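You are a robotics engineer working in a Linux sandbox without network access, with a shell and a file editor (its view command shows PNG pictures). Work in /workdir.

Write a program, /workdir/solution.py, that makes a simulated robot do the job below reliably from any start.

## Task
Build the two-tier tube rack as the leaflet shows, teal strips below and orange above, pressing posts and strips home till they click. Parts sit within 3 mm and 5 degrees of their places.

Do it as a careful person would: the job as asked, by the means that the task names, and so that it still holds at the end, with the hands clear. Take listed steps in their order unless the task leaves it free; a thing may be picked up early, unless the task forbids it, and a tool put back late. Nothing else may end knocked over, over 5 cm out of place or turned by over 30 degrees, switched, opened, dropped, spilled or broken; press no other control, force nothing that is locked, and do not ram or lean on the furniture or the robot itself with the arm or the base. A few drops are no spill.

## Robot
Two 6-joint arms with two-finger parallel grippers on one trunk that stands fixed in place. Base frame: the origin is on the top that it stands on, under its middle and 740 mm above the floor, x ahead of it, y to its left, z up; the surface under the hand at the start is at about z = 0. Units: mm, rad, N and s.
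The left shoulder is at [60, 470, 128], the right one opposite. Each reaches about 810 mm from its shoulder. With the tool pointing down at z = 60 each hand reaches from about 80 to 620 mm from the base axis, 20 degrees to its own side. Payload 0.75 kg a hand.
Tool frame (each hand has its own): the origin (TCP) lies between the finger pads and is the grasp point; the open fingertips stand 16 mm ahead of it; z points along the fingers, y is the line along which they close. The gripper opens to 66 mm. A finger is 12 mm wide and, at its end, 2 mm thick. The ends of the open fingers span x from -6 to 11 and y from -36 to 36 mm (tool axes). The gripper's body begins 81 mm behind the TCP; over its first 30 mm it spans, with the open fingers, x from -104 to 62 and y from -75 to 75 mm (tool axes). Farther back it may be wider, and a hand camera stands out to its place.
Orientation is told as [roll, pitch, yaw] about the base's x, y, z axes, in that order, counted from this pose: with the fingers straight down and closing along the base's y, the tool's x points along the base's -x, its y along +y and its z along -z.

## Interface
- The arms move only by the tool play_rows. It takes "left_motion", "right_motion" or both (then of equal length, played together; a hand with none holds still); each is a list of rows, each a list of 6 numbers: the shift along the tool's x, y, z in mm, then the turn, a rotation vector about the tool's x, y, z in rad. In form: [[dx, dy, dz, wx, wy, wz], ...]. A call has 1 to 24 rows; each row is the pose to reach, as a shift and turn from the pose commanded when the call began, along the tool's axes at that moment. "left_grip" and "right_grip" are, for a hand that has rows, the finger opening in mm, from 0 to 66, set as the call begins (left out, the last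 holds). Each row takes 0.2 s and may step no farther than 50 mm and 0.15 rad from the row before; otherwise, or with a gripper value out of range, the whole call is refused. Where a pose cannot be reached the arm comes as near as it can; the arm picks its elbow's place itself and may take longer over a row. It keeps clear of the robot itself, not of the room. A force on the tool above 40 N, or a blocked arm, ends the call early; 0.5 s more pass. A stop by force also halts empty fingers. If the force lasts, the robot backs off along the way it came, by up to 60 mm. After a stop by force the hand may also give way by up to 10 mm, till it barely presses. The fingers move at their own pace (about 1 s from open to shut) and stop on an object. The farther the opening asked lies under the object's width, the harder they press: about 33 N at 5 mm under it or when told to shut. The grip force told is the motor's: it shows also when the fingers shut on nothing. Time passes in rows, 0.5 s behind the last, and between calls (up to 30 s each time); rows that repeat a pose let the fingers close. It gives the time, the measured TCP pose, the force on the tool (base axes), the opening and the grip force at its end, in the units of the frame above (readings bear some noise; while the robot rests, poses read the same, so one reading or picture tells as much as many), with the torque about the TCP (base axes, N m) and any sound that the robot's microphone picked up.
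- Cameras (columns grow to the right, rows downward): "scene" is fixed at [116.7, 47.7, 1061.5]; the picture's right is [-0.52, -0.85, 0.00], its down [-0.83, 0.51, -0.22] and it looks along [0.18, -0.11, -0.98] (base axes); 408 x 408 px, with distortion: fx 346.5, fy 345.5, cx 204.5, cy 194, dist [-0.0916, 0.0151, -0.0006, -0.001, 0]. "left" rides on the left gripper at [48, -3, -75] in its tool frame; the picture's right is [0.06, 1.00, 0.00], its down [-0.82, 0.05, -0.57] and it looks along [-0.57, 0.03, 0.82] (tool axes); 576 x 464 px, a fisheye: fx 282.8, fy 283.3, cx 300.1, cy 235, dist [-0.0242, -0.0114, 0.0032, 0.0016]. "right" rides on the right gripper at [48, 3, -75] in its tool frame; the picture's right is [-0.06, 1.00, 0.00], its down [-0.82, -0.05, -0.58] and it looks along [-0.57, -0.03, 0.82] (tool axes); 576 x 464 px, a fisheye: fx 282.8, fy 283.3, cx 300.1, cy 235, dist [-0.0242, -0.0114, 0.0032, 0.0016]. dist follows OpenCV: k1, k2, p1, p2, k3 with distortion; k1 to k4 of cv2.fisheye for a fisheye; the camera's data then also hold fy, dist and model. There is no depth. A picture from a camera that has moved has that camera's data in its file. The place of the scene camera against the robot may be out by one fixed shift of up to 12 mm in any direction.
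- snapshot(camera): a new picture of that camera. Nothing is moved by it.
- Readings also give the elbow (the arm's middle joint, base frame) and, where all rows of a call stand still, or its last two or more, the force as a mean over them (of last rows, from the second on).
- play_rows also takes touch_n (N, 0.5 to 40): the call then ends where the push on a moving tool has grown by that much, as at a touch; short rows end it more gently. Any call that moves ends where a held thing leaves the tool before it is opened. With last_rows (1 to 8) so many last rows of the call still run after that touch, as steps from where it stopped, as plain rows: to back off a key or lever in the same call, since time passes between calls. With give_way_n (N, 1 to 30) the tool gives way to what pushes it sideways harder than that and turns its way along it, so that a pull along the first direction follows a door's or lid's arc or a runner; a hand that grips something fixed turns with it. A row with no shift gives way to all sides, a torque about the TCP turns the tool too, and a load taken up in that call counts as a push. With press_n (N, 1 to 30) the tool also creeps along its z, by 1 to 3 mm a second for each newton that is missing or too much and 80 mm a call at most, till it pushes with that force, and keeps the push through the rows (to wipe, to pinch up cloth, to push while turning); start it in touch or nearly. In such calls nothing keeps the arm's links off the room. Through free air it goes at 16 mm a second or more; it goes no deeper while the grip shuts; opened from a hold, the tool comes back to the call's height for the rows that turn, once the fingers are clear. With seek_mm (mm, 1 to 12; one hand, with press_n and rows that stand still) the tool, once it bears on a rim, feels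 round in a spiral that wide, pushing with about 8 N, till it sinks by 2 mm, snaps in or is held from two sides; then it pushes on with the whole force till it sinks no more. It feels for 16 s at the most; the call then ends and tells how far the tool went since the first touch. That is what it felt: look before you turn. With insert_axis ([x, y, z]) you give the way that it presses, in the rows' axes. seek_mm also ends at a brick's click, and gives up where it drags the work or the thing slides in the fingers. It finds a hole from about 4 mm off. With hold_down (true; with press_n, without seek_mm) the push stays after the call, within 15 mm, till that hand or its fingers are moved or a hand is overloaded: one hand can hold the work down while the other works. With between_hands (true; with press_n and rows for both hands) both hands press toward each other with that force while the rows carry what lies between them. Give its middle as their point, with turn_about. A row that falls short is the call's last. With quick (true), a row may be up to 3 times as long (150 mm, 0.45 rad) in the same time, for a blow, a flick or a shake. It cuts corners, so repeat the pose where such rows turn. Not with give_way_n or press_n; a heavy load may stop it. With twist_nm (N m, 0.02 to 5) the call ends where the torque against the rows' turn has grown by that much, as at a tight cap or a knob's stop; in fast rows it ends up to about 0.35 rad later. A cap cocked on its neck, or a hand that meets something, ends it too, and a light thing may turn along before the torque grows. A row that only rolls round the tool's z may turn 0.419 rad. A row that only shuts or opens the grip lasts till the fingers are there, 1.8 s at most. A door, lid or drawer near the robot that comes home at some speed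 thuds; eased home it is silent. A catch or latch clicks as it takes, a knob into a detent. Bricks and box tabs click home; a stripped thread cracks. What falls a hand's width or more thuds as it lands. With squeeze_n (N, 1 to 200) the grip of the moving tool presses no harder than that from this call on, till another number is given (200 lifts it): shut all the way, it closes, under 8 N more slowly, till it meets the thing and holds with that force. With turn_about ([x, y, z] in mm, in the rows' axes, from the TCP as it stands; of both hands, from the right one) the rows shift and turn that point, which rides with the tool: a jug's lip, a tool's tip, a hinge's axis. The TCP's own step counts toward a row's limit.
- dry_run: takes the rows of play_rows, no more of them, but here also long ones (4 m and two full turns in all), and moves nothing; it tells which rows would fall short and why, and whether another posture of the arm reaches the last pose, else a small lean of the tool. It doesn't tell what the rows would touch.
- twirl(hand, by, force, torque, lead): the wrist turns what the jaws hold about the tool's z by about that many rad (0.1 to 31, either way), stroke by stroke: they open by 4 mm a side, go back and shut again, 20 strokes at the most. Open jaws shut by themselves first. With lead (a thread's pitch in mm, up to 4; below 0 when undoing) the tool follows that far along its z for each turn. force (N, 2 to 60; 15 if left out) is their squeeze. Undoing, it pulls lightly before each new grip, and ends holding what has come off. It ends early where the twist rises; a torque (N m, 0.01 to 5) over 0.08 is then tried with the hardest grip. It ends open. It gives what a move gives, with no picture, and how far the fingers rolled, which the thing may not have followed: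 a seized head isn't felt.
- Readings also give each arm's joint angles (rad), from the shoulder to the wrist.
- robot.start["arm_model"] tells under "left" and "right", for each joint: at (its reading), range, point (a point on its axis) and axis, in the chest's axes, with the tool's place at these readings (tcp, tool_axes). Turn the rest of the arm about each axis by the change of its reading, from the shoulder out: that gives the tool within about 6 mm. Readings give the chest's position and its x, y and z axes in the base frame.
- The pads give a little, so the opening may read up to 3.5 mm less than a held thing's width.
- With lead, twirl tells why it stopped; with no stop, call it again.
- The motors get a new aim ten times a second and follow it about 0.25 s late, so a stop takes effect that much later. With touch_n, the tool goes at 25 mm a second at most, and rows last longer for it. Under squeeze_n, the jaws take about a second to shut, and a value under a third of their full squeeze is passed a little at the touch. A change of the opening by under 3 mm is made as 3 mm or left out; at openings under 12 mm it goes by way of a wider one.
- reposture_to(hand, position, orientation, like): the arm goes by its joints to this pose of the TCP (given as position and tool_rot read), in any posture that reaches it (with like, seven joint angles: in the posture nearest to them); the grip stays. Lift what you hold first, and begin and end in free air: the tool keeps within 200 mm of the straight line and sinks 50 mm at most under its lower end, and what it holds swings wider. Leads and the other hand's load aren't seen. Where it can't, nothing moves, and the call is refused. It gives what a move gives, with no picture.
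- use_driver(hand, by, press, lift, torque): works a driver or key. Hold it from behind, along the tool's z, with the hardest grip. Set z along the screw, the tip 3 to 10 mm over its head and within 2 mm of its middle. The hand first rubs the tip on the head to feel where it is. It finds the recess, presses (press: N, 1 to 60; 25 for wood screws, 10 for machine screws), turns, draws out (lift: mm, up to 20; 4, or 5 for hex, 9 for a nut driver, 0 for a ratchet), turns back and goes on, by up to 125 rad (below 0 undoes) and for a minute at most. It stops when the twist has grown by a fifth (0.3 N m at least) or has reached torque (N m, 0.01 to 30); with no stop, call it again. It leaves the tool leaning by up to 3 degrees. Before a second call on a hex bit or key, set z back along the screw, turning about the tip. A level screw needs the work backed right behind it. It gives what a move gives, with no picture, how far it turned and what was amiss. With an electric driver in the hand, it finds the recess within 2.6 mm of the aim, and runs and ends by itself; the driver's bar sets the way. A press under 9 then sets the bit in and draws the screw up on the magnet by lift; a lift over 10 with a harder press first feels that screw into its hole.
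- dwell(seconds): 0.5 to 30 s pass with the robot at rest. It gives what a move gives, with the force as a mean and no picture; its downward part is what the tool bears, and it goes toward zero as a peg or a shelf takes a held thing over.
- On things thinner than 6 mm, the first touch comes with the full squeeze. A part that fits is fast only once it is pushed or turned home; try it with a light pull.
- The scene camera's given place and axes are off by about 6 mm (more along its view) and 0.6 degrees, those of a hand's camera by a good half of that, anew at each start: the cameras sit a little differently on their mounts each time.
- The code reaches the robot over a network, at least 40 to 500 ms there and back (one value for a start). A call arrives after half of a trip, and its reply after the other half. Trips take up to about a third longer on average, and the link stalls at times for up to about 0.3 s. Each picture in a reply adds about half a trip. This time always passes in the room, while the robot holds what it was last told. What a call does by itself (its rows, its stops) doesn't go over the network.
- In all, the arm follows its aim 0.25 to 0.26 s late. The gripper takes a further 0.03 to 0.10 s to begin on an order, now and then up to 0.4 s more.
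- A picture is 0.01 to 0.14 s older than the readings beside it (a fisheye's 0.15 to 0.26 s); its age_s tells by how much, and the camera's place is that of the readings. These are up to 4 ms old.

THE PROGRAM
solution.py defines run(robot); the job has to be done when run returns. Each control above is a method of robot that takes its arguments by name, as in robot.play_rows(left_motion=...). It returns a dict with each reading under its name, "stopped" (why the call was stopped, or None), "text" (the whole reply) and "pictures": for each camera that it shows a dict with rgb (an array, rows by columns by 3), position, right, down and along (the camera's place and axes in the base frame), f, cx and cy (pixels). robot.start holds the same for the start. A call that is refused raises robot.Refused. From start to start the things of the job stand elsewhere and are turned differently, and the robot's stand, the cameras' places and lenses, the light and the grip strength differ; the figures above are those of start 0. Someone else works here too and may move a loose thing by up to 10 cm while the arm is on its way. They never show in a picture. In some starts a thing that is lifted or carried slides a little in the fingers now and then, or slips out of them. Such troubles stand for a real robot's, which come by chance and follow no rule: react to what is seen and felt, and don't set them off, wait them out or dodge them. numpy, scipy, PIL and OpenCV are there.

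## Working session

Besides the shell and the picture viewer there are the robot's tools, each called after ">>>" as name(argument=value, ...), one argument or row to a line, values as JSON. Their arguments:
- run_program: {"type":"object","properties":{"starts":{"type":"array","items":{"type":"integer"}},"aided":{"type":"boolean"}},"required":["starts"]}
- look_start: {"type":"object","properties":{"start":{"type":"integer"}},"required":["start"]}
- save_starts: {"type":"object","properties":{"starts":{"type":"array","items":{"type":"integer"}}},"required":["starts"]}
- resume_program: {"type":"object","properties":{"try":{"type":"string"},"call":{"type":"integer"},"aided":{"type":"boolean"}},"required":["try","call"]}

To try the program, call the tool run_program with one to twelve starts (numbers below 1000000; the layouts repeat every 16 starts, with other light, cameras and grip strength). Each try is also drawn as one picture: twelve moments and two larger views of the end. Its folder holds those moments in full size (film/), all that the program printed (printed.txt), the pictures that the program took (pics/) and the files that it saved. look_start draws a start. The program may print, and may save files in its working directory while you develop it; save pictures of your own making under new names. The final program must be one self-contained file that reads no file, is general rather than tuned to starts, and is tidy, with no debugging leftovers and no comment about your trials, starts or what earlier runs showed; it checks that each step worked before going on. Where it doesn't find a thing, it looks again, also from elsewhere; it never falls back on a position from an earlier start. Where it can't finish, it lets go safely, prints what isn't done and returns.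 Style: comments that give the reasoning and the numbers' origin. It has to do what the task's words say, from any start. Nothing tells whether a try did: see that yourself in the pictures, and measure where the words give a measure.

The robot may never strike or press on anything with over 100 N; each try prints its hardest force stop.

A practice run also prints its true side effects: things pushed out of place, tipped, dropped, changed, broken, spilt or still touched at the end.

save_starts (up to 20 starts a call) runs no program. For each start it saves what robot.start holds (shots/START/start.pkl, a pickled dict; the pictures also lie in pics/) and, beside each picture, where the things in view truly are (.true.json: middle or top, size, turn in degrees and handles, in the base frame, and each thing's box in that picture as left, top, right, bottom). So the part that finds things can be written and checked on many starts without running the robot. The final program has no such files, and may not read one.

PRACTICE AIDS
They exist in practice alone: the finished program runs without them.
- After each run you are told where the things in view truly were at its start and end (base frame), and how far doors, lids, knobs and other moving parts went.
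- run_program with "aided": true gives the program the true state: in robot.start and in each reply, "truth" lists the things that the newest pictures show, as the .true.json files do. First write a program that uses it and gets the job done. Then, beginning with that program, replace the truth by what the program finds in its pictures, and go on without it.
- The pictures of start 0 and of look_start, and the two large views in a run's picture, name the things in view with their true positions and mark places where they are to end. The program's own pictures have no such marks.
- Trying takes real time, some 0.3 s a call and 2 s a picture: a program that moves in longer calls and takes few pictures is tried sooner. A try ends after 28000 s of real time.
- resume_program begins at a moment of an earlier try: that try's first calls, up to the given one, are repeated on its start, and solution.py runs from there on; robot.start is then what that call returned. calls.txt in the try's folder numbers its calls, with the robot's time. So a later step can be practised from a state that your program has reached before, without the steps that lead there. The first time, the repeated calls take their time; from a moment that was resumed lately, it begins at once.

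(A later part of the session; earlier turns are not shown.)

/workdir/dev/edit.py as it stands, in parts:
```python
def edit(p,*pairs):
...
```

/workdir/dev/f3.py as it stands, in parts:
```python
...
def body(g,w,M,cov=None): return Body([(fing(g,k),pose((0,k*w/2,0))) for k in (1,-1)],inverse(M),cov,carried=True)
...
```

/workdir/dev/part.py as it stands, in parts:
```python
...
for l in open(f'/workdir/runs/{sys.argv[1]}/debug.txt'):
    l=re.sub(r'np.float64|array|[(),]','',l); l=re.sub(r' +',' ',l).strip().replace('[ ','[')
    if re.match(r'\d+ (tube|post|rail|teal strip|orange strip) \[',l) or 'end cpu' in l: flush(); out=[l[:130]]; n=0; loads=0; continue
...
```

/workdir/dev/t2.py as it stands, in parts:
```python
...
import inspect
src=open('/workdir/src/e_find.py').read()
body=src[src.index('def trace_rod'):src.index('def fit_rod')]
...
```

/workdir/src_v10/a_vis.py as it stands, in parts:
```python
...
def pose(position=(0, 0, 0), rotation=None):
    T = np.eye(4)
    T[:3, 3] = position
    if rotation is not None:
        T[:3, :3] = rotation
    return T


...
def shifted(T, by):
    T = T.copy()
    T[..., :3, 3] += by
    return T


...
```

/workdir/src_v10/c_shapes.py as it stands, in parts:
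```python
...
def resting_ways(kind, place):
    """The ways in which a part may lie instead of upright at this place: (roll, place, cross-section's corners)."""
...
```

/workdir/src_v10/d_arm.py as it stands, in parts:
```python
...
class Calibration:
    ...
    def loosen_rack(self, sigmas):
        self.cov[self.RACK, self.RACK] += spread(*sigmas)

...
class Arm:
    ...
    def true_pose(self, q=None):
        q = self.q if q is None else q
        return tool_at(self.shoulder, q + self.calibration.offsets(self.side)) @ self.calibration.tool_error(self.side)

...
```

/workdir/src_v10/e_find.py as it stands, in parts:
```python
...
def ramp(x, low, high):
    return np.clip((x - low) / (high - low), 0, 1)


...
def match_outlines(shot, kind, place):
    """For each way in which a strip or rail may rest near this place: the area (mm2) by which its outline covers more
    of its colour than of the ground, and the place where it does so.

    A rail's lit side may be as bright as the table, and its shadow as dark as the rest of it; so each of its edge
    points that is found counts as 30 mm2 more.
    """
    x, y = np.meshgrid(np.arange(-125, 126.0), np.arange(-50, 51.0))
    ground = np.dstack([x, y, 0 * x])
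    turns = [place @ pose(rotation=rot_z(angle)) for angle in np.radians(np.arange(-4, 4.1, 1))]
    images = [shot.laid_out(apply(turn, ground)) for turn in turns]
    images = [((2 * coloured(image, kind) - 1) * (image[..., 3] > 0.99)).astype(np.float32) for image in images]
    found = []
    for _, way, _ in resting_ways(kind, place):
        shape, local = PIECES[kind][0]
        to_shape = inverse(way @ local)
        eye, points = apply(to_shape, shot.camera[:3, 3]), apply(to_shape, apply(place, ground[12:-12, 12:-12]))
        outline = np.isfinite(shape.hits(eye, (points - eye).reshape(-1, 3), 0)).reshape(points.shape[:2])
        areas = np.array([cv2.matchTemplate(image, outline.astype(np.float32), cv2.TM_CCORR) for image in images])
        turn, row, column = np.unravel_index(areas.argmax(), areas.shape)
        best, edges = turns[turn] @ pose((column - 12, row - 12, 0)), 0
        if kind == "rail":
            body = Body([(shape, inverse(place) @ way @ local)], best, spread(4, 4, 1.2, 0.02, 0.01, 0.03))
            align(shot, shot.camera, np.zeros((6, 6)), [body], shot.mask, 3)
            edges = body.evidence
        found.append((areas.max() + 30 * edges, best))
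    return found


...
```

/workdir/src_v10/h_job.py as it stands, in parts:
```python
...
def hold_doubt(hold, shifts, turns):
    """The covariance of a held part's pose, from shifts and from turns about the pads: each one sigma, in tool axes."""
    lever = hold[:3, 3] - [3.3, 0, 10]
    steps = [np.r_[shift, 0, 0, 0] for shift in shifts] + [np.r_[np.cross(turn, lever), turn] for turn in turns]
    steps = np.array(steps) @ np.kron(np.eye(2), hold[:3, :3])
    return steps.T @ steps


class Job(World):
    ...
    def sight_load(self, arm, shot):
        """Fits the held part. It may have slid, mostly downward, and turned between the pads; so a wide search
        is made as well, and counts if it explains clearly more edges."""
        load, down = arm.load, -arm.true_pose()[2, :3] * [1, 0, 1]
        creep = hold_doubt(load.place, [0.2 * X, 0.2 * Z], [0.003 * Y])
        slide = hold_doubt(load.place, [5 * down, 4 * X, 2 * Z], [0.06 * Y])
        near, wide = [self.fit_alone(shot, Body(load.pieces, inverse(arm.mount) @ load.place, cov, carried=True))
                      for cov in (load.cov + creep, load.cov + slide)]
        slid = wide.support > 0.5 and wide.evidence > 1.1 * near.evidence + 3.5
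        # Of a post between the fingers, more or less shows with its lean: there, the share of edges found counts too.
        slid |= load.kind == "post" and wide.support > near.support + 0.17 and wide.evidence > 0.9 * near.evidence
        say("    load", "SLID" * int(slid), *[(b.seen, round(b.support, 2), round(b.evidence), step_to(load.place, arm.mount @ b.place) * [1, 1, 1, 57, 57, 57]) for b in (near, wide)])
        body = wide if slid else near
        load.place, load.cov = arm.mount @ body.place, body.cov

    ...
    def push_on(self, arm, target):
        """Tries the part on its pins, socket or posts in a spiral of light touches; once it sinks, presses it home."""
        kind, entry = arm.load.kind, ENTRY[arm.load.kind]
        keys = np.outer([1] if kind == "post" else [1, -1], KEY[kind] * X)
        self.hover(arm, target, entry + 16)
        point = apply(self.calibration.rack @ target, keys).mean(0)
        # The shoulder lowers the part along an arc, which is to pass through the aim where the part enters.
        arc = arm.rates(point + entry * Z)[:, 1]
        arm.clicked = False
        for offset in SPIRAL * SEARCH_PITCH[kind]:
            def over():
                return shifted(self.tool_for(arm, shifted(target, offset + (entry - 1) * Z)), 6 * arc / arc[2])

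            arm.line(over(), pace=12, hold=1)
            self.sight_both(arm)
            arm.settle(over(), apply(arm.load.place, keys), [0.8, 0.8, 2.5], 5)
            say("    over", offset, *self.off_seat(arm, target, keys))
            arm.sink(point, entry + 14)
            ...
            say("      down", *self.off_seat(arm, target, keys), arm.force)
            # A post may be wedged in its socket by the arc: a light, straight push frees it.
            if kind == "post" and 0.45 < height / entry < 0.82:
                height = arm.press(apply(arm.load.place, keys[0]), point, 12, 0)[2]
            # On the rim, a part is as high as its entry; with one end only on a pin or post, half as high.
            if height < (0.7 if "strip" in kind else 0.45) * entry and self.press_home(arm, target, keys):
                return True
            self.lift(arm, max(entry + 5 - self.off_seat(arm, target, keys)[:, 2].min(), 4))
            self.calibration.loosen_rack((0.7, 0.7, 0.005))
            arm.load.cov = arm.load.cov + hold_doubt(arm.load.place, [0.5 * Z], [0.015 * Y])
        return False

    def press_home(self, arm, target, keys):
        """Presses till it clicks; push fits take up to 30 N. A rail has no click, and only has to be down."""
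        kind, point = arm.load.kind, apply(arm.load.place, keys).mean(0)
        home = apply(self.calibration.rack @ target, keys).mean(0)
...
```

```bash
cd /workdir && python3 - <<'E'
exec(open('/workdir/dev/edit.py').read())
edit('h_job.py',('''        # Of a post between the fingers, more or less shows with its lean: there, the share of edges found counts too.
        slid |= load.kind == "post" and wide.support > near.support + 0.17 and wide.evidence > 0.9 * near.evidence
''','''        # More or less of a part shows with its lean, so the share of edges found counts too; a tube has too few.
        slid |= load.kind != "tube" and wide.support > near.support + 0.16 and wide.evidence > 0.9 * near.evidence
'''),('''        arm.clicked = False
        for offset''','''        arm.clicked, last = False, 0
        for offset'''),('''            self.calibration.loosen_rack((0.7, 0.7, 0.005))
            arm.load.cov = arm.load.cov + hold_doubt(arm.load.place, [0.5 * Z], [0.015 * Y])
''','''            self.calibration.loosen_rack((0.7, 0.7, 0.005))
            # Stopped twice well above the rim, it hangs that much lower in the fingers than was thought.
            excess, up = min(height, last) - entry, arm.true_pose()[2, :3]
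            lower = excess * (excess > 2.5)
            arm.load.place, last = shifted(arm.load.place, -lower * up * [1, 0, 1]), height - lower
            arm.load.cov = arm.load.cov + hold_doubt(arm.load.place, [0.5 * Z, lower / 3 * up], [0.015 * Y])
'''))
E
grep -n "def shifted" -A4 src/a_vis.py
f(){ awk -v a=$2 -v b=$3 '$1>=a && $1<=b' runs/028_start$1/debug.txt | grep -vE "^[0-9]+ +(rod|edges|rack|sink|load|over|tube |pockets)" | sed 's/np.float64//g; s/array//g; s/  */ /g' | cut -c1-140; echo; }; f 111 40 78; f 111 255 300; f 104 582 615; f 94 725 755
```

```text
57:def shifted(T, by):
58-    T = T.copy()
59-    T[..., :3, 3] += by
60-    return T
61-
43 candidate post 1.28 0.59 [ 347. -534. 71.]
43 candidate post 1.22 0.94 [ 255. -543. 71.]
43 candidate post 1.21 0.81 [ 300. -539. 71.]
43 candidate post 1.11 0.79 [ 210. -548. 71.]
43 candidate tube 0.99 0.9 [ 163. -219. 6.]
43 candidate tube 0.99 0.81 [296. 193. 15.]
43 candidate tube 0.99 0.87 [263. 193. 22.]
43 candidate tube 0.98 0.88 [388. 186. 23.]
43 candidate orange strip 0.98 0.83 [590. 208. 1.]
43 candidate tube 0.98 0.9 [ 337. -346. 23.]
43 candidate teal strip 0.98 0.87 [532. 16. -0.]
43 candidate tube 0.97 0.88 [190. 128. 6.]
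43 candidate teal strip 0.97 0.79 [ 522. -573. -0.]
43 candidate tube 0.96 0.79 [ 623. -482. 12.]
43 candidate tube 0.96 0.91 [ 536. -165. 8.]
43 candidate tube 0.96 0.77 [ 230. -620. 8.]
43 candidate rail 0.95 0.84 [485. 254. 0.]
43 candidate tube 0.95 0.83 [562. 95. 9.]
43 candidate rail 0.83 0.25 [ 549. -154. 0.]
43 candidate post 0.83 0.31 [517. -66. 71.]
43 candidate rail 0.79 0.8 [ 468. -342. 0.]
43 candidate post 0.79 0.64 [ 641. -121. 71.]
43 candidate orange strip 0.77 0.84 [ 624. -454. 0.]
43 candidate post 0.74 0.3 [ 315. -189. 71.]
43 candidate post 0.74 0.29 [553. -89. 71.]
43 candidate post 0.72 0.22 [ 266. -198. 71.]
43 candidate tube 0.72 0.48 [ 362. -199. -1.]
43 candidate tube 0.72 0.38 [ 452. -678. 13.]
43 candidate post 0.72 0.3 [ 222. -190. 71.]
43 candidate post 0.71 0.35 [ 536. -152. 71.]
43 candidate post 0.71 0.36 [554. 439. 71.]
43 candidate post 0.71 0.48 [ 570. -103. 71.]
43 candidate post 0.71 0.44 [ 562. -194. 71.]
43 candidate post 0.7 0.39 [516. -19. 71.]
43 candidate post 0.7 0.35 [ 294. -190. 71.]
43 candidate post 0.69 0.34 [ 530. -120. 71.]
43 candidate post 0.68 0.3 [279. 47. 71.]
43 candidate post 0.67 0.14 [304. -61. 71.]
43 candidate post 0.67 0.43 [ 450. -352. 71.]
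43 candidate post 0.66 0.26 [276. 103. 71.]
43 candidate tube 0.66 0.42 [ 185. -680. 12.]
43 candidate post 0.66 0.27 [ 367. -269. 71.]
43 candidate rail 0.65 0.15 [ 24. -602. -0.]
43 candidate tube 0.65 0.32 [ 350. -176. 10.]
43 candidate post 0.64 0.24 [ 331. -192. 71.]
43 candidate post 0.63 0.39 [ 449. -334. 71.]
43 candidate post 0.63 0.57 [585. 470. 71.]
43 candidate post 0.63 0.34 [ 409. -267. 71.]
43 candidate post 0.62 0.29 [296. 242. 71.]
43 candidate post 0.62 0.32 [502. -77. 71.]
43 candidate post 0.61 0.26 [ 503. -124. 71.]
43 candidate post 0.61 0.19 [226. 233. 71.]
43 candidate post 0.61 0.22 [345. -53. 71.]
43 candidate post 0.6 0.24 [ 395. -194. 71.]
43 candidate post 0.6 0.55 [ 588. -237. 71.]
43 candidate post 0.6 0.24 [533. 499. 71.]
43 candidate post 0.59 0.25 [526. -99. 71.]
43 candidate post 0.59 0.27 [ 376. -193. 71.]
43 candidate post 0.59 0.41 [ 364. -327. 71.]
43 candidate post 0.59 0.26 [382. -64. 71.]
43 candidate rail 0.58 0.34 [400. 187. 0.]
43 candidate post 0.58 0.23 [363. -54. 71.]
43 candidate tube 0.57 0.51 [379. 31. 9.]
43 candidate post 0.57 0.43 [440. -66. 71.]
43 candidate post 0.57 0.45 [ 228. -260. 71.]
43 candidate post 0.56 0.2 [225. 266. 71.]
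43 candidate post 0.56 0.22 [326. -48. 71.]
43 candidate post 0.56 0.35 [ 395. -273. 71.]
43 candidate tube 0.55 0.3 [375. 2. 3.]
43 candidate post 0.55 0.25 [221. 13. 71.]
43 candidate post 0.55 0.23 [219. 168. 71.]
43 candidate post 0.55 0.17 [294. 102. 71.]
43 candidate post 0.55 0.27 [ 332. -273. 71.]
43 candidate post 0.55 0.25 [302. 154. 71.]
43 candidate post 0.55 0.27 [ 554. -148. 71.]
43 candidate post 0.54 0.53 [ 564. -160. 71.]
43 candidate post 0.54 0.22 [ 348. -391. 71.]
43 candidate post 0.53 0.32 [ 545. -210. 71.]
43 candidate post 0.53 0.2 [273. 265. 71.]
43 candidate post 0.53 0.53 [534. 462. 71.]
43 candidate post 0.53 0.16 [220. 65. 71.]
43 candidate post 0.52 0.2 [292. 45. 71.]
43 candidate post 0.52 0.5 [373. 512. 71.]
43 candidate post 0.51 0.22 [266. 214. 71.]
43 candidate post 0.51 0.15 [222. 191. 71.]
43 candidate post 0.51 0.47 [ 301. -258. 71.]
43 candidate post 0.51 0.3 [ 243. -455. 71.]
43 candidate post 0.49 0.17 [218. -48. 71.]
43 candidate post 0.49 0.26 [ 456. -370. 71.]
43 candidate post 0.49 0.03 [ 304. -112. 71.]
43 candidate post 0.48 0.2 [407. 247. 71.]
43 candidate rail 0.48 0.27 [ 166. -204. 1.]
43 candidate rail 0.48 0.29 [193. 129. -0.]
43 candidate post 0.48 0.23 [ 455. -390. 71.]
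43 candidate post 0.47 0.2 [299. 264. 71.]
43 candidate post 0.47 0.32 [ 277. -338. 71.]
43 candidate post 0.47 0.23 [440. 96. 71.]
43 candidate tube 0.46 0.21 [ 74. -612. 9.]
43 candidate post 0.46 0.14 [70. 30. 71.]
43 candidate tube 0.46 0.33 [375. -1. 10.]
43 candidate post 0.45 0.31 [518. -41. 71.]
43 candidate post 0.45 0.22 [406. 209. 71.]
43 candidate post 0.45 0.25 [ 65. -12. 71.]
43 candidate tube 0.4 0.26 [ 80. -597. 9.]
43 candidate rail 0.37 0.17 [ -7. -599. -0.]
43 candidate orange strip 0.36 0.22 [576. 202. 0.]
43 candidate rail 0.36 0.14 [ 61. -614. 1.]
43 candidate rail 0.35 0.19 [ -33. -531. 0.]
43 candidate orange strip 0.35 0.13 [582. 233. -0.]
43 candidate orange strip 0.35 0.11 [618. 179. -0.]
43 candidate teal strip 0.34 0.17 [544. 7. 1.]
43 candidate rail 0.33 0.22 [ 299. -582. 0.]
43 checkpoint 0 cpu 40
49 refit 0.98 [0. 0. 0.] [ 618.7 -478.1 19.7] [6.9 0. ]
51 refit 0.99 [ 1.5 -0.1 0.3] [ 620.2 -478.3 20. ] [ 6.1 -0. ]
53 refit 0.98 [-0.1 -0.1 -0. ] [ 620.1 -478.4 20. ] [6.3 0. ]
58 at grasp [-3.1 -0.5 -3.6] [-10.7 0.2 1.2] 23.7
58 SETBACK the fingers did not get down beside the part
67 candidate tube 0.99 0.76 [ 622. -481. 12.]
67 candidate tube 0.81 0.45 [ 640. -681. 10.]
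67 candidate tube 0.48 0.85 [ 230. -619. 12.]
69 refit 0.97 [-0.5 1.1 -0.1] [ 619.2 -477.5 20.7] [ 5.7 -0. ]
71 refit 0.99 [-0.6 -0.9 -0.7] [ 618.7 -478.4 20. ] [6.7 0. ]
73 refit 0.98 [-0. -0. 0.1] [ 618.7 -478.4 20.1] [ 6.6 -0. ]
77 at grasp [-0.3 1.1 -0.2] [-10.1 0.9 0.7] 24.2
78 closed 11.3 32.4 [-0.2 1.4 -0.6]

256 teal strip [1.9] left [531.8 15.9 -0.3] cost 1.9 seat [105. 0. 30.5] grasp [-0.5 0. -0.9] [10.9 0. 23.4]
259 refit 0.95 [0.4 0.6 1.3] [532.2 16.5 1. ] [-0. -1.2]
261 refit 0.93 [-0.7 0.3 -0. ] [531.5 16.8 0.9] [-0.2 -2. ]
270 at grasp [ 1.6 -1. 3.5] [ 0.8 -1. 3.4] 16.3
270 SETBACK the fingers did not get down beside the part
280 candidate teal strip 0.98 0.92 [532. 16. -0.]
280 outline [1643, 1726]
280 candidate teal strip 0.52 0.37 [ 356. -236. 0.]
280 outline [1449, 860]
280 candidate teal strip 0.5 0.36 [ 346. -235. 0.]
280 teal strip [2.] left [532.2 15.9 -0. ] cost 2.0 seat [105. 0. 30.5] grasp [-0.5 0. -0.9] [10.9 0. 23.4]
285 rests 0 [6297 3622 3704 5779 5357 6233] [531.8 16.8 -0. ]
290 teal strip [1.9] left [531.8 16.8 -0. ] cost 1.9 seat [105. 0. 30.5] grasp [-0.5 0. -0.9] [10.9 0. 23.4]
293 refit 0.97 [ 0.1 -0.1 1.5] [531.9 16.7 1.5] [ 0.1 -1.3]
295 refit 0.93 [-0.1 0.1 -0.2] [531.8 16.8 1.2] [-0. -2.]
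297 at grasp [ 0.7 -1.1 0.4] [ 5.8 -3.6 5.3] 16.6
298 closed 10.8 33.1 [ 1. -1.2 0.6]

588 refit 0.98 [-2.2 -1.5 -1.8] [ 367.3 -321. 22.1] [-0.9 0. ]
590 refit 0.99 [-0. -0.5 0.3] [ 367.3 -321.6 22.5] [-0.5 -0. ]
593 refit 0.99 [-0. -0.7 0.7] [ 367.3 -322.3 23.1] [ 0.5 -0. ]
595 at grasp [-0. -0.6 -0.9] [1.8 0.5 3.6] 24.4
596 closed 9.2 33.2 [-1.6 -0.6 -2.7]
597 closed 9.2 33.1 [-1.6 -0.7 -2.8]
598 SETBACK the fingers did not close on the part
607 candidate tube 0.97 0.92 [ 367. -321. 22.]
607 candidate tube 0.56 0.29 [ 339. -182. 20.]
607 candidate tube 0.49 0.55 [ 350. -140. 6.]
609 refit 0.99 [-0.4 -0.2 -1.2] [ 365.4 -320.5 22.3] [-0.7 0. ]
611 refit 0.99 [-0.1 -1.1 0. ] [ 365.4 -321.6 22.4] [-0.4 -0. ]
613 refit 0.98 [-0. -0.1 -0.1] [ 365.4 -321.7 22.3] [-0.2 -0. ]

730 refit 0.95 [-0.9 -2.4 11.4] [344.5 262.8 34.2] [-1.6 0. ]
732 refit 0.95 [-2.7 -0.3 2.3] [341.8 262.6 36.5] [-1.7 -0. ]
734 refit 0.97 [ 1.2 2.7 -2.6] [343. 265.3 33.9] [-4.9 -0. ]
737 at grasp [-0.3 0.4 0.5] [ 6.6 -4.3 -2.5] 24.4
738 closed 0.0 22.9 [-0.3 0.3 1.2]
739 closed 0.0 22.6 [-0.4 0.3 1.2]
740 SETBACK the fingers did not close on the part
749 candidate tube 0.97 0.91 [345. 268. 21.]
749 candidate tube 0.81 0.7 [400. 115. 9.]
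751 refit 0.98 [-1.9 0.2 0.6] [280.6 265.5 23. ] [0.7 0. ]
753 refit 0.98 [ 0.6 0.9 -0.1] [281.2 266.3 22.9] [0.6 0. ]
755 refit 0.99 [ 0. 0.4 -0.2] [281.2 266.7 22.7] [ 0.1 -0. ]
```

```bash
cd /workdir && (for r in 028_start111 028_start106; do python3 dev/replay2.py $r; done) 2>&1 | tail -2; python3 dev/t_rest.py 2>&1 | grep -v " r " | awk '{$1=$1};1' | sed 's/\[ /[/g; s/\] \[[^]]*\] \[\]$/]/' | cut -c1-90
```

```text
The rack is built.
028_start106 2 1 781 782
0 022 60 706 o 0 [59 33 34 53 51 58] | 0 [92 25 35 57 65 87]
1 022 60 770 o 0 [63 30 32 57 54 62] | 5 [91 29 22 49 42 100]
33 024 81 288 t 0 [64 37 38 57 54 61] | 5 [88 23 24 55 59 91]
34 024 81 310 t 1 [-67 -46 -46 -53 -68 -70] | 0 [10 0 0 3 4 0]
35 024 81 320 t 5 [61 39 39 56 55 66] | 5 [31 39 19 54 27 94]
36 024 81 333 t 2 [-15 -15 -4 -12 -19 -16] | 5 [28 14 24 47 12 83]
37 024 81 343 t 5 [42 32 38 34 44 45] | 5 [11 28 22 25 20 33]
38 024 81 362 t 0 [36 27 24 34 35 35] | 0 [98 15 20 37 48 81]
57 025 80 252 t 3 [-75 -65 -64 -44 -80 -78] | 0 [0 0 0 0 0 0]
58 025 80 274 t 2 [8 10 10 10 9 8] | 1 [9 17 16 14 13 13]
59 025 80 295 t 3 [-72 -63 -63 -43 -77 -75] | 0 [0 0 0 0 0 0]
60 025 81 304 t 1 [25 42 33 33 30 25] | 4 [26 60 50 62 68 68]
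61 025 81 319 t 0 [63 41 40 56 54 59] | 0 [91 22 18 61 57 71]
62 025 81 369 t 0 [59 38 39 52 50 56] | 0 [94 21 22 69 60 89]
63 025 81 457 t 0 [39 25 26 36 35 38] | 5 [57 21 25 65 62 87]
64 025 81 485 t 0 [60 36 37 52 53 59] | 5 [93 22 27 53 62 98]
65 025 82 295 t 0 [59 39 38 52 54 55] | 0 [93 22 29 64 50 76]
66 025 82 357 t 5 [62 36 37 57 55 65] | 5 [71 16 16 57 59 98]
67 025 82 383 t 1 [-64 -44 -45 -48 -64 -67] | 5 [4 2 3 9 3 19]
68 025 82 424 t 3 [48 39 37 56 46 48] | 3 [40 40 38 94 54 69]
69 025 82 443 t 1 [20 41 31 30 27 17] | 1 [22 65 46 50 53 49]
70 025 82 460 t 0 [54 39 38 46 48 49] | 0 [91 19 20 61 46 70]
71 025 82 491 t 0 [49 30 30 46 46 48] | 5 [93 29 19 55 56 100]
72 025 82 521 t 1 [15 37 25 20 22 12] | 5 [33 56 46 48 57 64]
73 025 82 545 t 1 [24 40 33 30 28 22] | 1 [32 61 46 35 56 54]
74 025 82 560 t 0 [64 44 44 52 55 61] | 0 [96 25 24 66 50 69]
75 025 84 283 t 0 [63 41 40 54 54 61] | 0 [89 20 29 57 48 74]
76 025 84 328 t 0 [59 37 36 53 51 56] | 0 [96 24 17 71 65 87]
77 025 84 352 t 5 [64 45 45 58 55 65] | 5 [68 25 16 57 55 83]
78 025 84 379 t 5 [64 39 39 59 55 66] | 5 [68 28 25 61 45 93]
79 025 84 455 t 5 [65 47 48 56 57 67] | 5 [74 28 27 62 57 85]
80 025 84 478 t 5 [42 33 34 44 37 44] | 5 [72 24 22 57 41 73]
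81 025 84 495 t 5 [63 36 37 58 56 67] | 5 [68 22 23 59 50 100]
82 025 85 314 t 0 [45 31 32 43 39 42] | 0 [94 19 22 67 55 75]
87 025 86 296 t 1 [7 20 17 10 13 3] | 4 [21 49 43 36 53 48]
88 025 86 312 t 1 [12 14 13 11 12 9] | 4 [21 32 14 32 39 19]
89 025 86 332 t 1 [13 35 24 20 19 9] | 5 [24 50 50 37 69 76]
90 025 86 345 t 0 [43 27 28 40 36 41] | 0 [90 23 33 60 46 80]
91 025 86 372 t 0 [59 36 38 53 53 54] | 5 [90 25 21 58 56 98]
92 025 86 398 t 1 [24 41 34 29 31 20] | 1 [19 57 38 46 56 40]
93 025 86 411 t 0 [62 38 38 53 56 60] | 5 [98 20 25 68 61 100]
96 026 87 858 o 0 [61 34 34 57 50 60] | 5 [84 34 24 62 38 100]
117 027 95 842 o 5 [65 38 38 61 54 65] | 5 [86 22 24 70 40 95]
118 027 95 870 o 0 [64 40 39 55 56 64] | 0 [93 18 23 48 61 90]
122 028 11 283 t 0 [63 36 37 58 54 62] | 5 [89 27 23 56 41 100]
```

```bash
cd /workdir && awk '$1>=815 && $1<=885' runs/027_start95/debug.txt | grep -vE "^[0-9]+ +(rod|edges|rack|sink|load|over|tube |pockets)" | sed 's/np.float64//g; s/array//g; s/  */ /g' | cut -c1-140 | head -24; python3 - <<'E'
import cv2,numpy as np
m=cv2.imread('/workdir/pics/m.png')
h,w=140,275
g=lambda i:m[(i//7)*h:(i//7+1)*h,(i%7)*w:(i%7+1)*w]
out=np.vstack([np.hstack([g(i) for i in r]) for r in ([117,118,122],[63,77,96],[66,80,1])])
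cv2.imwrite('/workdir/pics/m2.png',cv2.resize(out,None,fx=1.5,fy=1.5,interpolation=cv2.INTER_CUBIC))
E
```

```text
815 down [-0.1 -0.5 5.5] [-0.3 -0.5 4.2] [-0.7 -0.8 1.5]
816 press 8 [ 0.6 -0.1 1.4] [1.4 0.9 5.8] False
817 press 12 [ 0.1 -0.1 1.3] [-1.6 -1.5 6.7] False
818 press 16 [ 0.2 -0.1 0.9] [ 3.6 4. 14.5] False
819 press 20 [ 0.1 -0.2 0.8] [ 3.2 2.1 17.9] False
820 press 24 [0.5 0.2 0.2] [ 1.6 0.9 19.6] True
821 eased [-3.6 -4.9 -6.4] True 10.9
827 orange strip [1.] left [591.7 207.3 0.6] cost 1.0 seat [105. 0. 142.5] grasp [-0.3 0. -0.9] [ 8.6 0. 24.3]
830 refit -0.3 [2.4 0.8 0.5] [594.1 208. 1. ] [-0. -0.2]
830 SETBACK a orange strip is no longer where it was
840 candidate orange strip 0.96 0.87 [662. 251. 0.]
840 orange strip [2.7] left [662.5 250.7 0.1] cost 2.7 seat [105. 0. 142.5] grasp [ 0.5 0. -0.9] [-15.1 0. 26.7]
844 rests 180 [6506 3787 3788 6068 5405 6527] [661.8 252.6 0.1]
844 tipping inf
844 carrying 1.5
848 gripped 18.7 [-1.5 0.1 3.1] [-1.7 0. 4.4]
867 newcomer 0.92 1.77 [438.7 130. 4. ] [438.7 260.3 4. ]
867 orange strip [1.] left [438.7 195.1 0. ] cost 1.0 seat [105. 0. 142.5] grasp [-0.3 0. -0.9] [ 8.6 0. 24.3]
872 rests 0 [6377 4004 3867 5532 5561 6372] [437.7 199.1 0. ]
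877 orange strip [1.] left [437.7 199.1 0. ] cost 1.0 seat [105. 0. 142.5] grasp [-0.3 0. -0.9] [ 8.6 0. 24.3]
880 refit 0.95 [ 0.4 -0.4 1. ] [438.1 198.7 1. ] [-0.1 -0.4]
882 refit 0.95 [-0.4 0.2 -0. ] [437.7 198.9 0.9] [-0.3 -0.3]
884 at grasp [-0.8 0.3 -0.6] [ 4.6 -0.8 7.6] 16.6
885 closed 10.8 32.2 [-0.4 0.3 -0. ]
```

View /workdir/pics/m2.png

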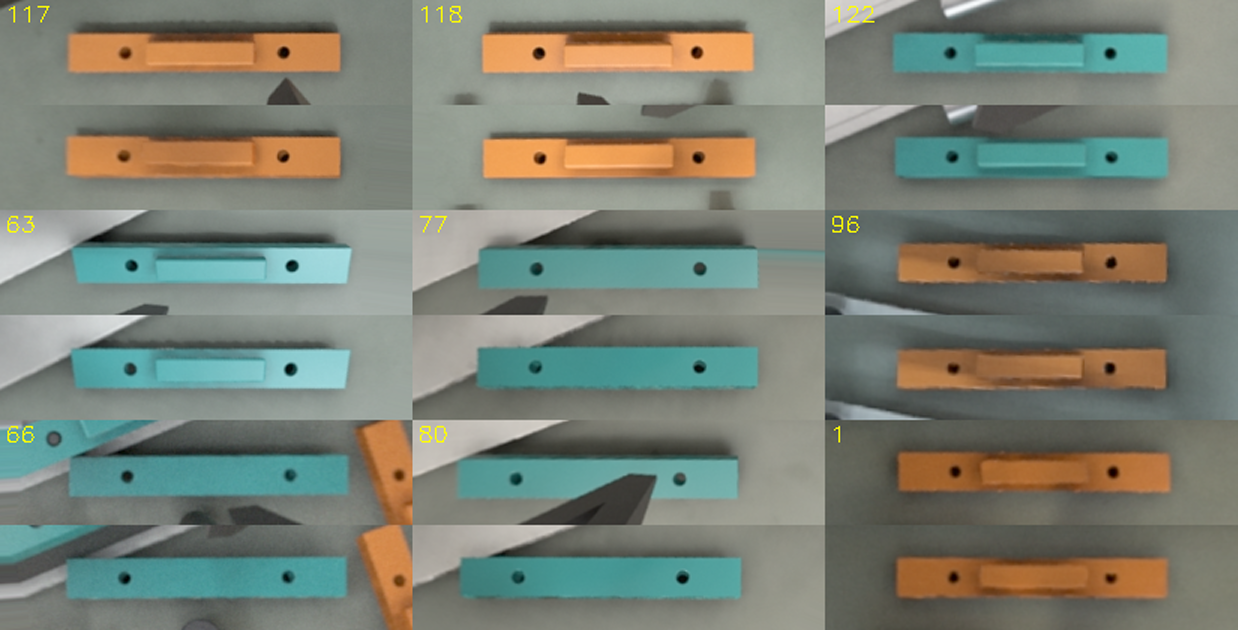

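```bash
cd /workdir && python3 - <<'E'
exec(open('/workdir/dev/edit.py').read())
edit('e_find.py',('''    points that is found counts as 30 mm2 more.
''','''    points that is found counts as 30 mm2 more. A strip's outline is much the same upside down; but only upright does
    its rib show, which makes up the last quarter of its edges.
'''),('''    for _, way, _ in resting_ways(kind, place):''','''    for roll, way, _ in resting_ways(kind, place):'''),
('''        best, edges = turns[turn] @ pose((column - 12, row - 12, 0)), 0
        if kind == "rail":
''','''        best, bonus = turns[turn] @ pose((column - 12, row - 12, 0)), 0
        if kind == "rail" or roll == 0:
'''),('''            edges = body.evidence
        found.append((areas.max() + 30 * edges, best))''','''            bonus = 30 * body.evidence if kind == "rail" else 400 * ramp(body.support, 0.72, 0.88)
        found.append((areas.max() + bonus, best))'''))
E
python3 dev/t_rest.py 2>&1 | grep -v " r " | awk '{$1=$1};1' | sed 's/\[ /[/g; s/|.*//' | awk '$6==0||$6==5{print $1,$6,$7,$8,$9,$10,$11,$12}' | paste - - - 
```

```text
0 0 [67 33 34 53 51 58]	1 0 [70 30 32 57 54 62]	33 0 [71 37 38 57 54 61]
35 5 [61 39 39 56 55 66]	37 5 [42 32 38 34 44 45]	38 0 [45 27 24 34 35 35]
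61 0 [71 41 40 56 54 59]	62 0 [67 38 39 52 50 56]	63 0 [39 25 26 36 35 38]
64 0 [68 36 37 52 53 59]	65 0 [67 39 38 52 54 55]	66 5 [63 36 37 57 55 65]
70 0 [62 39 38 46 48 49]	71 0 [57 30 30 46 46 48]	74 0 [72 44 44 52 55 61]
75 0 [70 41 40 54 54 61]	76 0 [67 37 36 53 51 56]	77 5 [64 45 45 58 55 65]
78 5 [65 39 39 59 55 66]	79 5 [66 47 48 56 57 67]	80 5 [42 33 34 44 37 44]
81 5 [64 36 37 58 56 67]	82 0 [53 31 32 43 39 42]	90 0 [51 27 28 40 36 41]
91 0 [67 36 38 53 53 54]	93 0 [70 38 38 53 56 60]	96 0 [67 34 34 57 50 60]
117 0 [69 38 38 61 54 65]	118 0 [72 40 39 55 56 64]	122 0 [70 36 37 58 54 62]
```

```bash
cd /workdir && sed -i 's/ramp(body.support, 0.72, 0.88)/ramp(body.support, 0.75, 0.88)/' src/e_find.py && python3 dev/build.py --final -o /tmp/final.py && awk 'length>120' /tmp/final.py; python3 dev/build.py && cp -r src src_v11; cat src/a_vis.py | head -140
```

```text
"""Builds the two-tier tube rack in the leaflet's order: five tubes, two teal strips, four posts, two upper rails,
five tubes, two orange strips.

The joints are soft and their readings are off by degrees, while the fits leave about a millimetre. So nothing is
done by the readings alone. The hand cameras survey the table; models of the parts are fitted to the edges in close
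pictures, of a part just before it is gripped, and of the held part and the rack together just before they meet; and
each picture of the rack also calibrates the arm. What error is left is found by touch.

A post or strip counts as built in when it has clicked, a tube or rail when a picture shows it in its seat. A part
that has been moved, has slid or has fallen is looked for and taken again. Units: mm, rad, N.
"""

from itertools import product

import cv2
import numpy as np
from scipy.optimize import linear_sum_assignment
from scipy.spatial.transform import Rotation


# ---------------------------------------------------------------- poses

def pose(position=(0, 0, 0), rotation=None):
    T = np.eye(4)
    T[:3, 3] = position
    if rotation is not None:
        T[:3, :3] = rotation
    return T


def rot_x(a):
    return np.array([[1, 0, 0], [0, np.cos(a), -np.sin(a)], [0, np.sin(a), np.cos(a)]])


def rot_y(a):
    return np.array([[np.cos(a), 0, np.sin(a)], [0, 1, 0], [-np.sin(a), 0, np.cos(a)]])


def rot_z(a):
    return np.array([[np.cos(a), -np.sin(a), 0], [np.sin(a), np.cos(a), 0], [0, 0, 1]])


def rot_vec(w):
    return cv2.Rodrigues(np.asarray(w, float))[0]


def inverse(T):
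    return pose(-T[:3, :3].T @ T[:3, 3], T[:3, :3].T)


def apply(T, points):
    """Points of T's frame in the outer one; with a stack of poses, for each of them."""
    shift = T[..., None, :3, 3] if T.ndim > 2 else T[:3, 3]
    return np.asarray(points, float) @ np.swapaxes(T[..., :3, :3], -1, -2) + shift


def shifted(T, by):
    T = T.copy()
    T[..., :3, 3] += by
    return T


def nudged(T, step):
    """T shifted by step[:3] and turned by step[3:], both along its own axes."""
    return T @ pose(step[:3], rot_vec(step[3:]))


def step_to(A, B):
    """The step with nudged(A, step) == B."""
    D = inverse(A) @ B
    return np.r_[D[:3, 3], Rotation.from_matrix(D[:3, :3]).as_rotvec()]


def unit(v):
    v = np.asarray(v, float)
    return v / np.maximum(np.linalg.norm(v, axis=-1, keepdims=True), 1e-9)


def grid_of(*axes):
    return np.stack(np.meshgrid(*axes), -1).reshape(-1, len(axes))


def spread(*sigmas):
    return np.diag(np.square(np.array(sigmas, float)))


# ---------------------------------------------------------------- pictures

class Picture:
    """One camera picture with its lens; `place` is the camera's pose (x right, y down, z along)."""

    def __init__(self, data):
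        self.rgb = np.asarray(data["rgb"], np.uint8)
        self.smooth = cv2.GaussianBlur(self.rgb.astype(np.float32), (0, 0), 0.6)
        self.height, self.width = self.rgb.shape[:2]
        self.focal = np.array([data["f"], data.get("fy", data["f"])])
        self.centre = np.array([data["cx"], data["cy"]])
        self.dist = np.asarray(data["dist"], float)
        self.fisheye = data["model"] == "fisheye"
        u, _, vt = np.linalg.svd(np.column_stack([data["right"], data["down"], data["along"]]))
        self.place = pose(data["position"], u @ vt)

    def pixels(self, points):
        """Pixels of points given in the camera's axes (OpenCV's two lens models)."""
        x, y, z = points[..., 0], points[..., 1], points[..., 2]
        k = self.dist
        if self.fisheye:
            r = np.maximum(np.hypot(x, y), 1e-9)
            t = np.minimum(np.arctan2(r, z), 1.5)
            t2 = t * t
            s = t * (1 + t2 * (k[0] + t2 * (k[1] + t2 * (k[2] + t2 * k[3])))) / r
            return np.stack([x * s, y * s], -1) * self.focal + self.centre
        z = np.maximum(z, 1.0)
        x, y = x / z, y / z
        r2 = np.minimum(x * x + y * y, 2.0)
        s = 1 + r2 * (k[0] + r2 * (k[1] + r2 * k[4]))
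        return np.stack([x * s + 2 * k[2] * x * y + k[3] * (r2 + 2 * x * x),
                         y * s + 2 * k[3] * x * y + k[2] * (r2 + 2 * y * y)], -1) * self.focal + self.centre

    def inside(self, uv, margin=3):
        ok = ((uv[..., 0] > margin) & (uv[..., 0] < self.width - 1 - margin)
              & (uv[..., 1] > margin) & (uv[..., 1] < self.height - 1 - margin))
        if self.fisheye:
            ok &= np.linalg.norm(uv - self.centre, axis=-1) < 292 - margin
        return ok

    def colours(self, uv, image=None):
        uv = np.asarray(uv, np.float32)
        flat = uv.reshape(-1, uv.shape[-2], 2)
        got = cv2.remap(self.smooth if image is None else image, flat, None, cv2.INTER_LINEAR,
                        borderMode=cv2.BORDER_REPLICATE)
        return got.reshape(uv.shape[:-1] + got.shape[2:])
```

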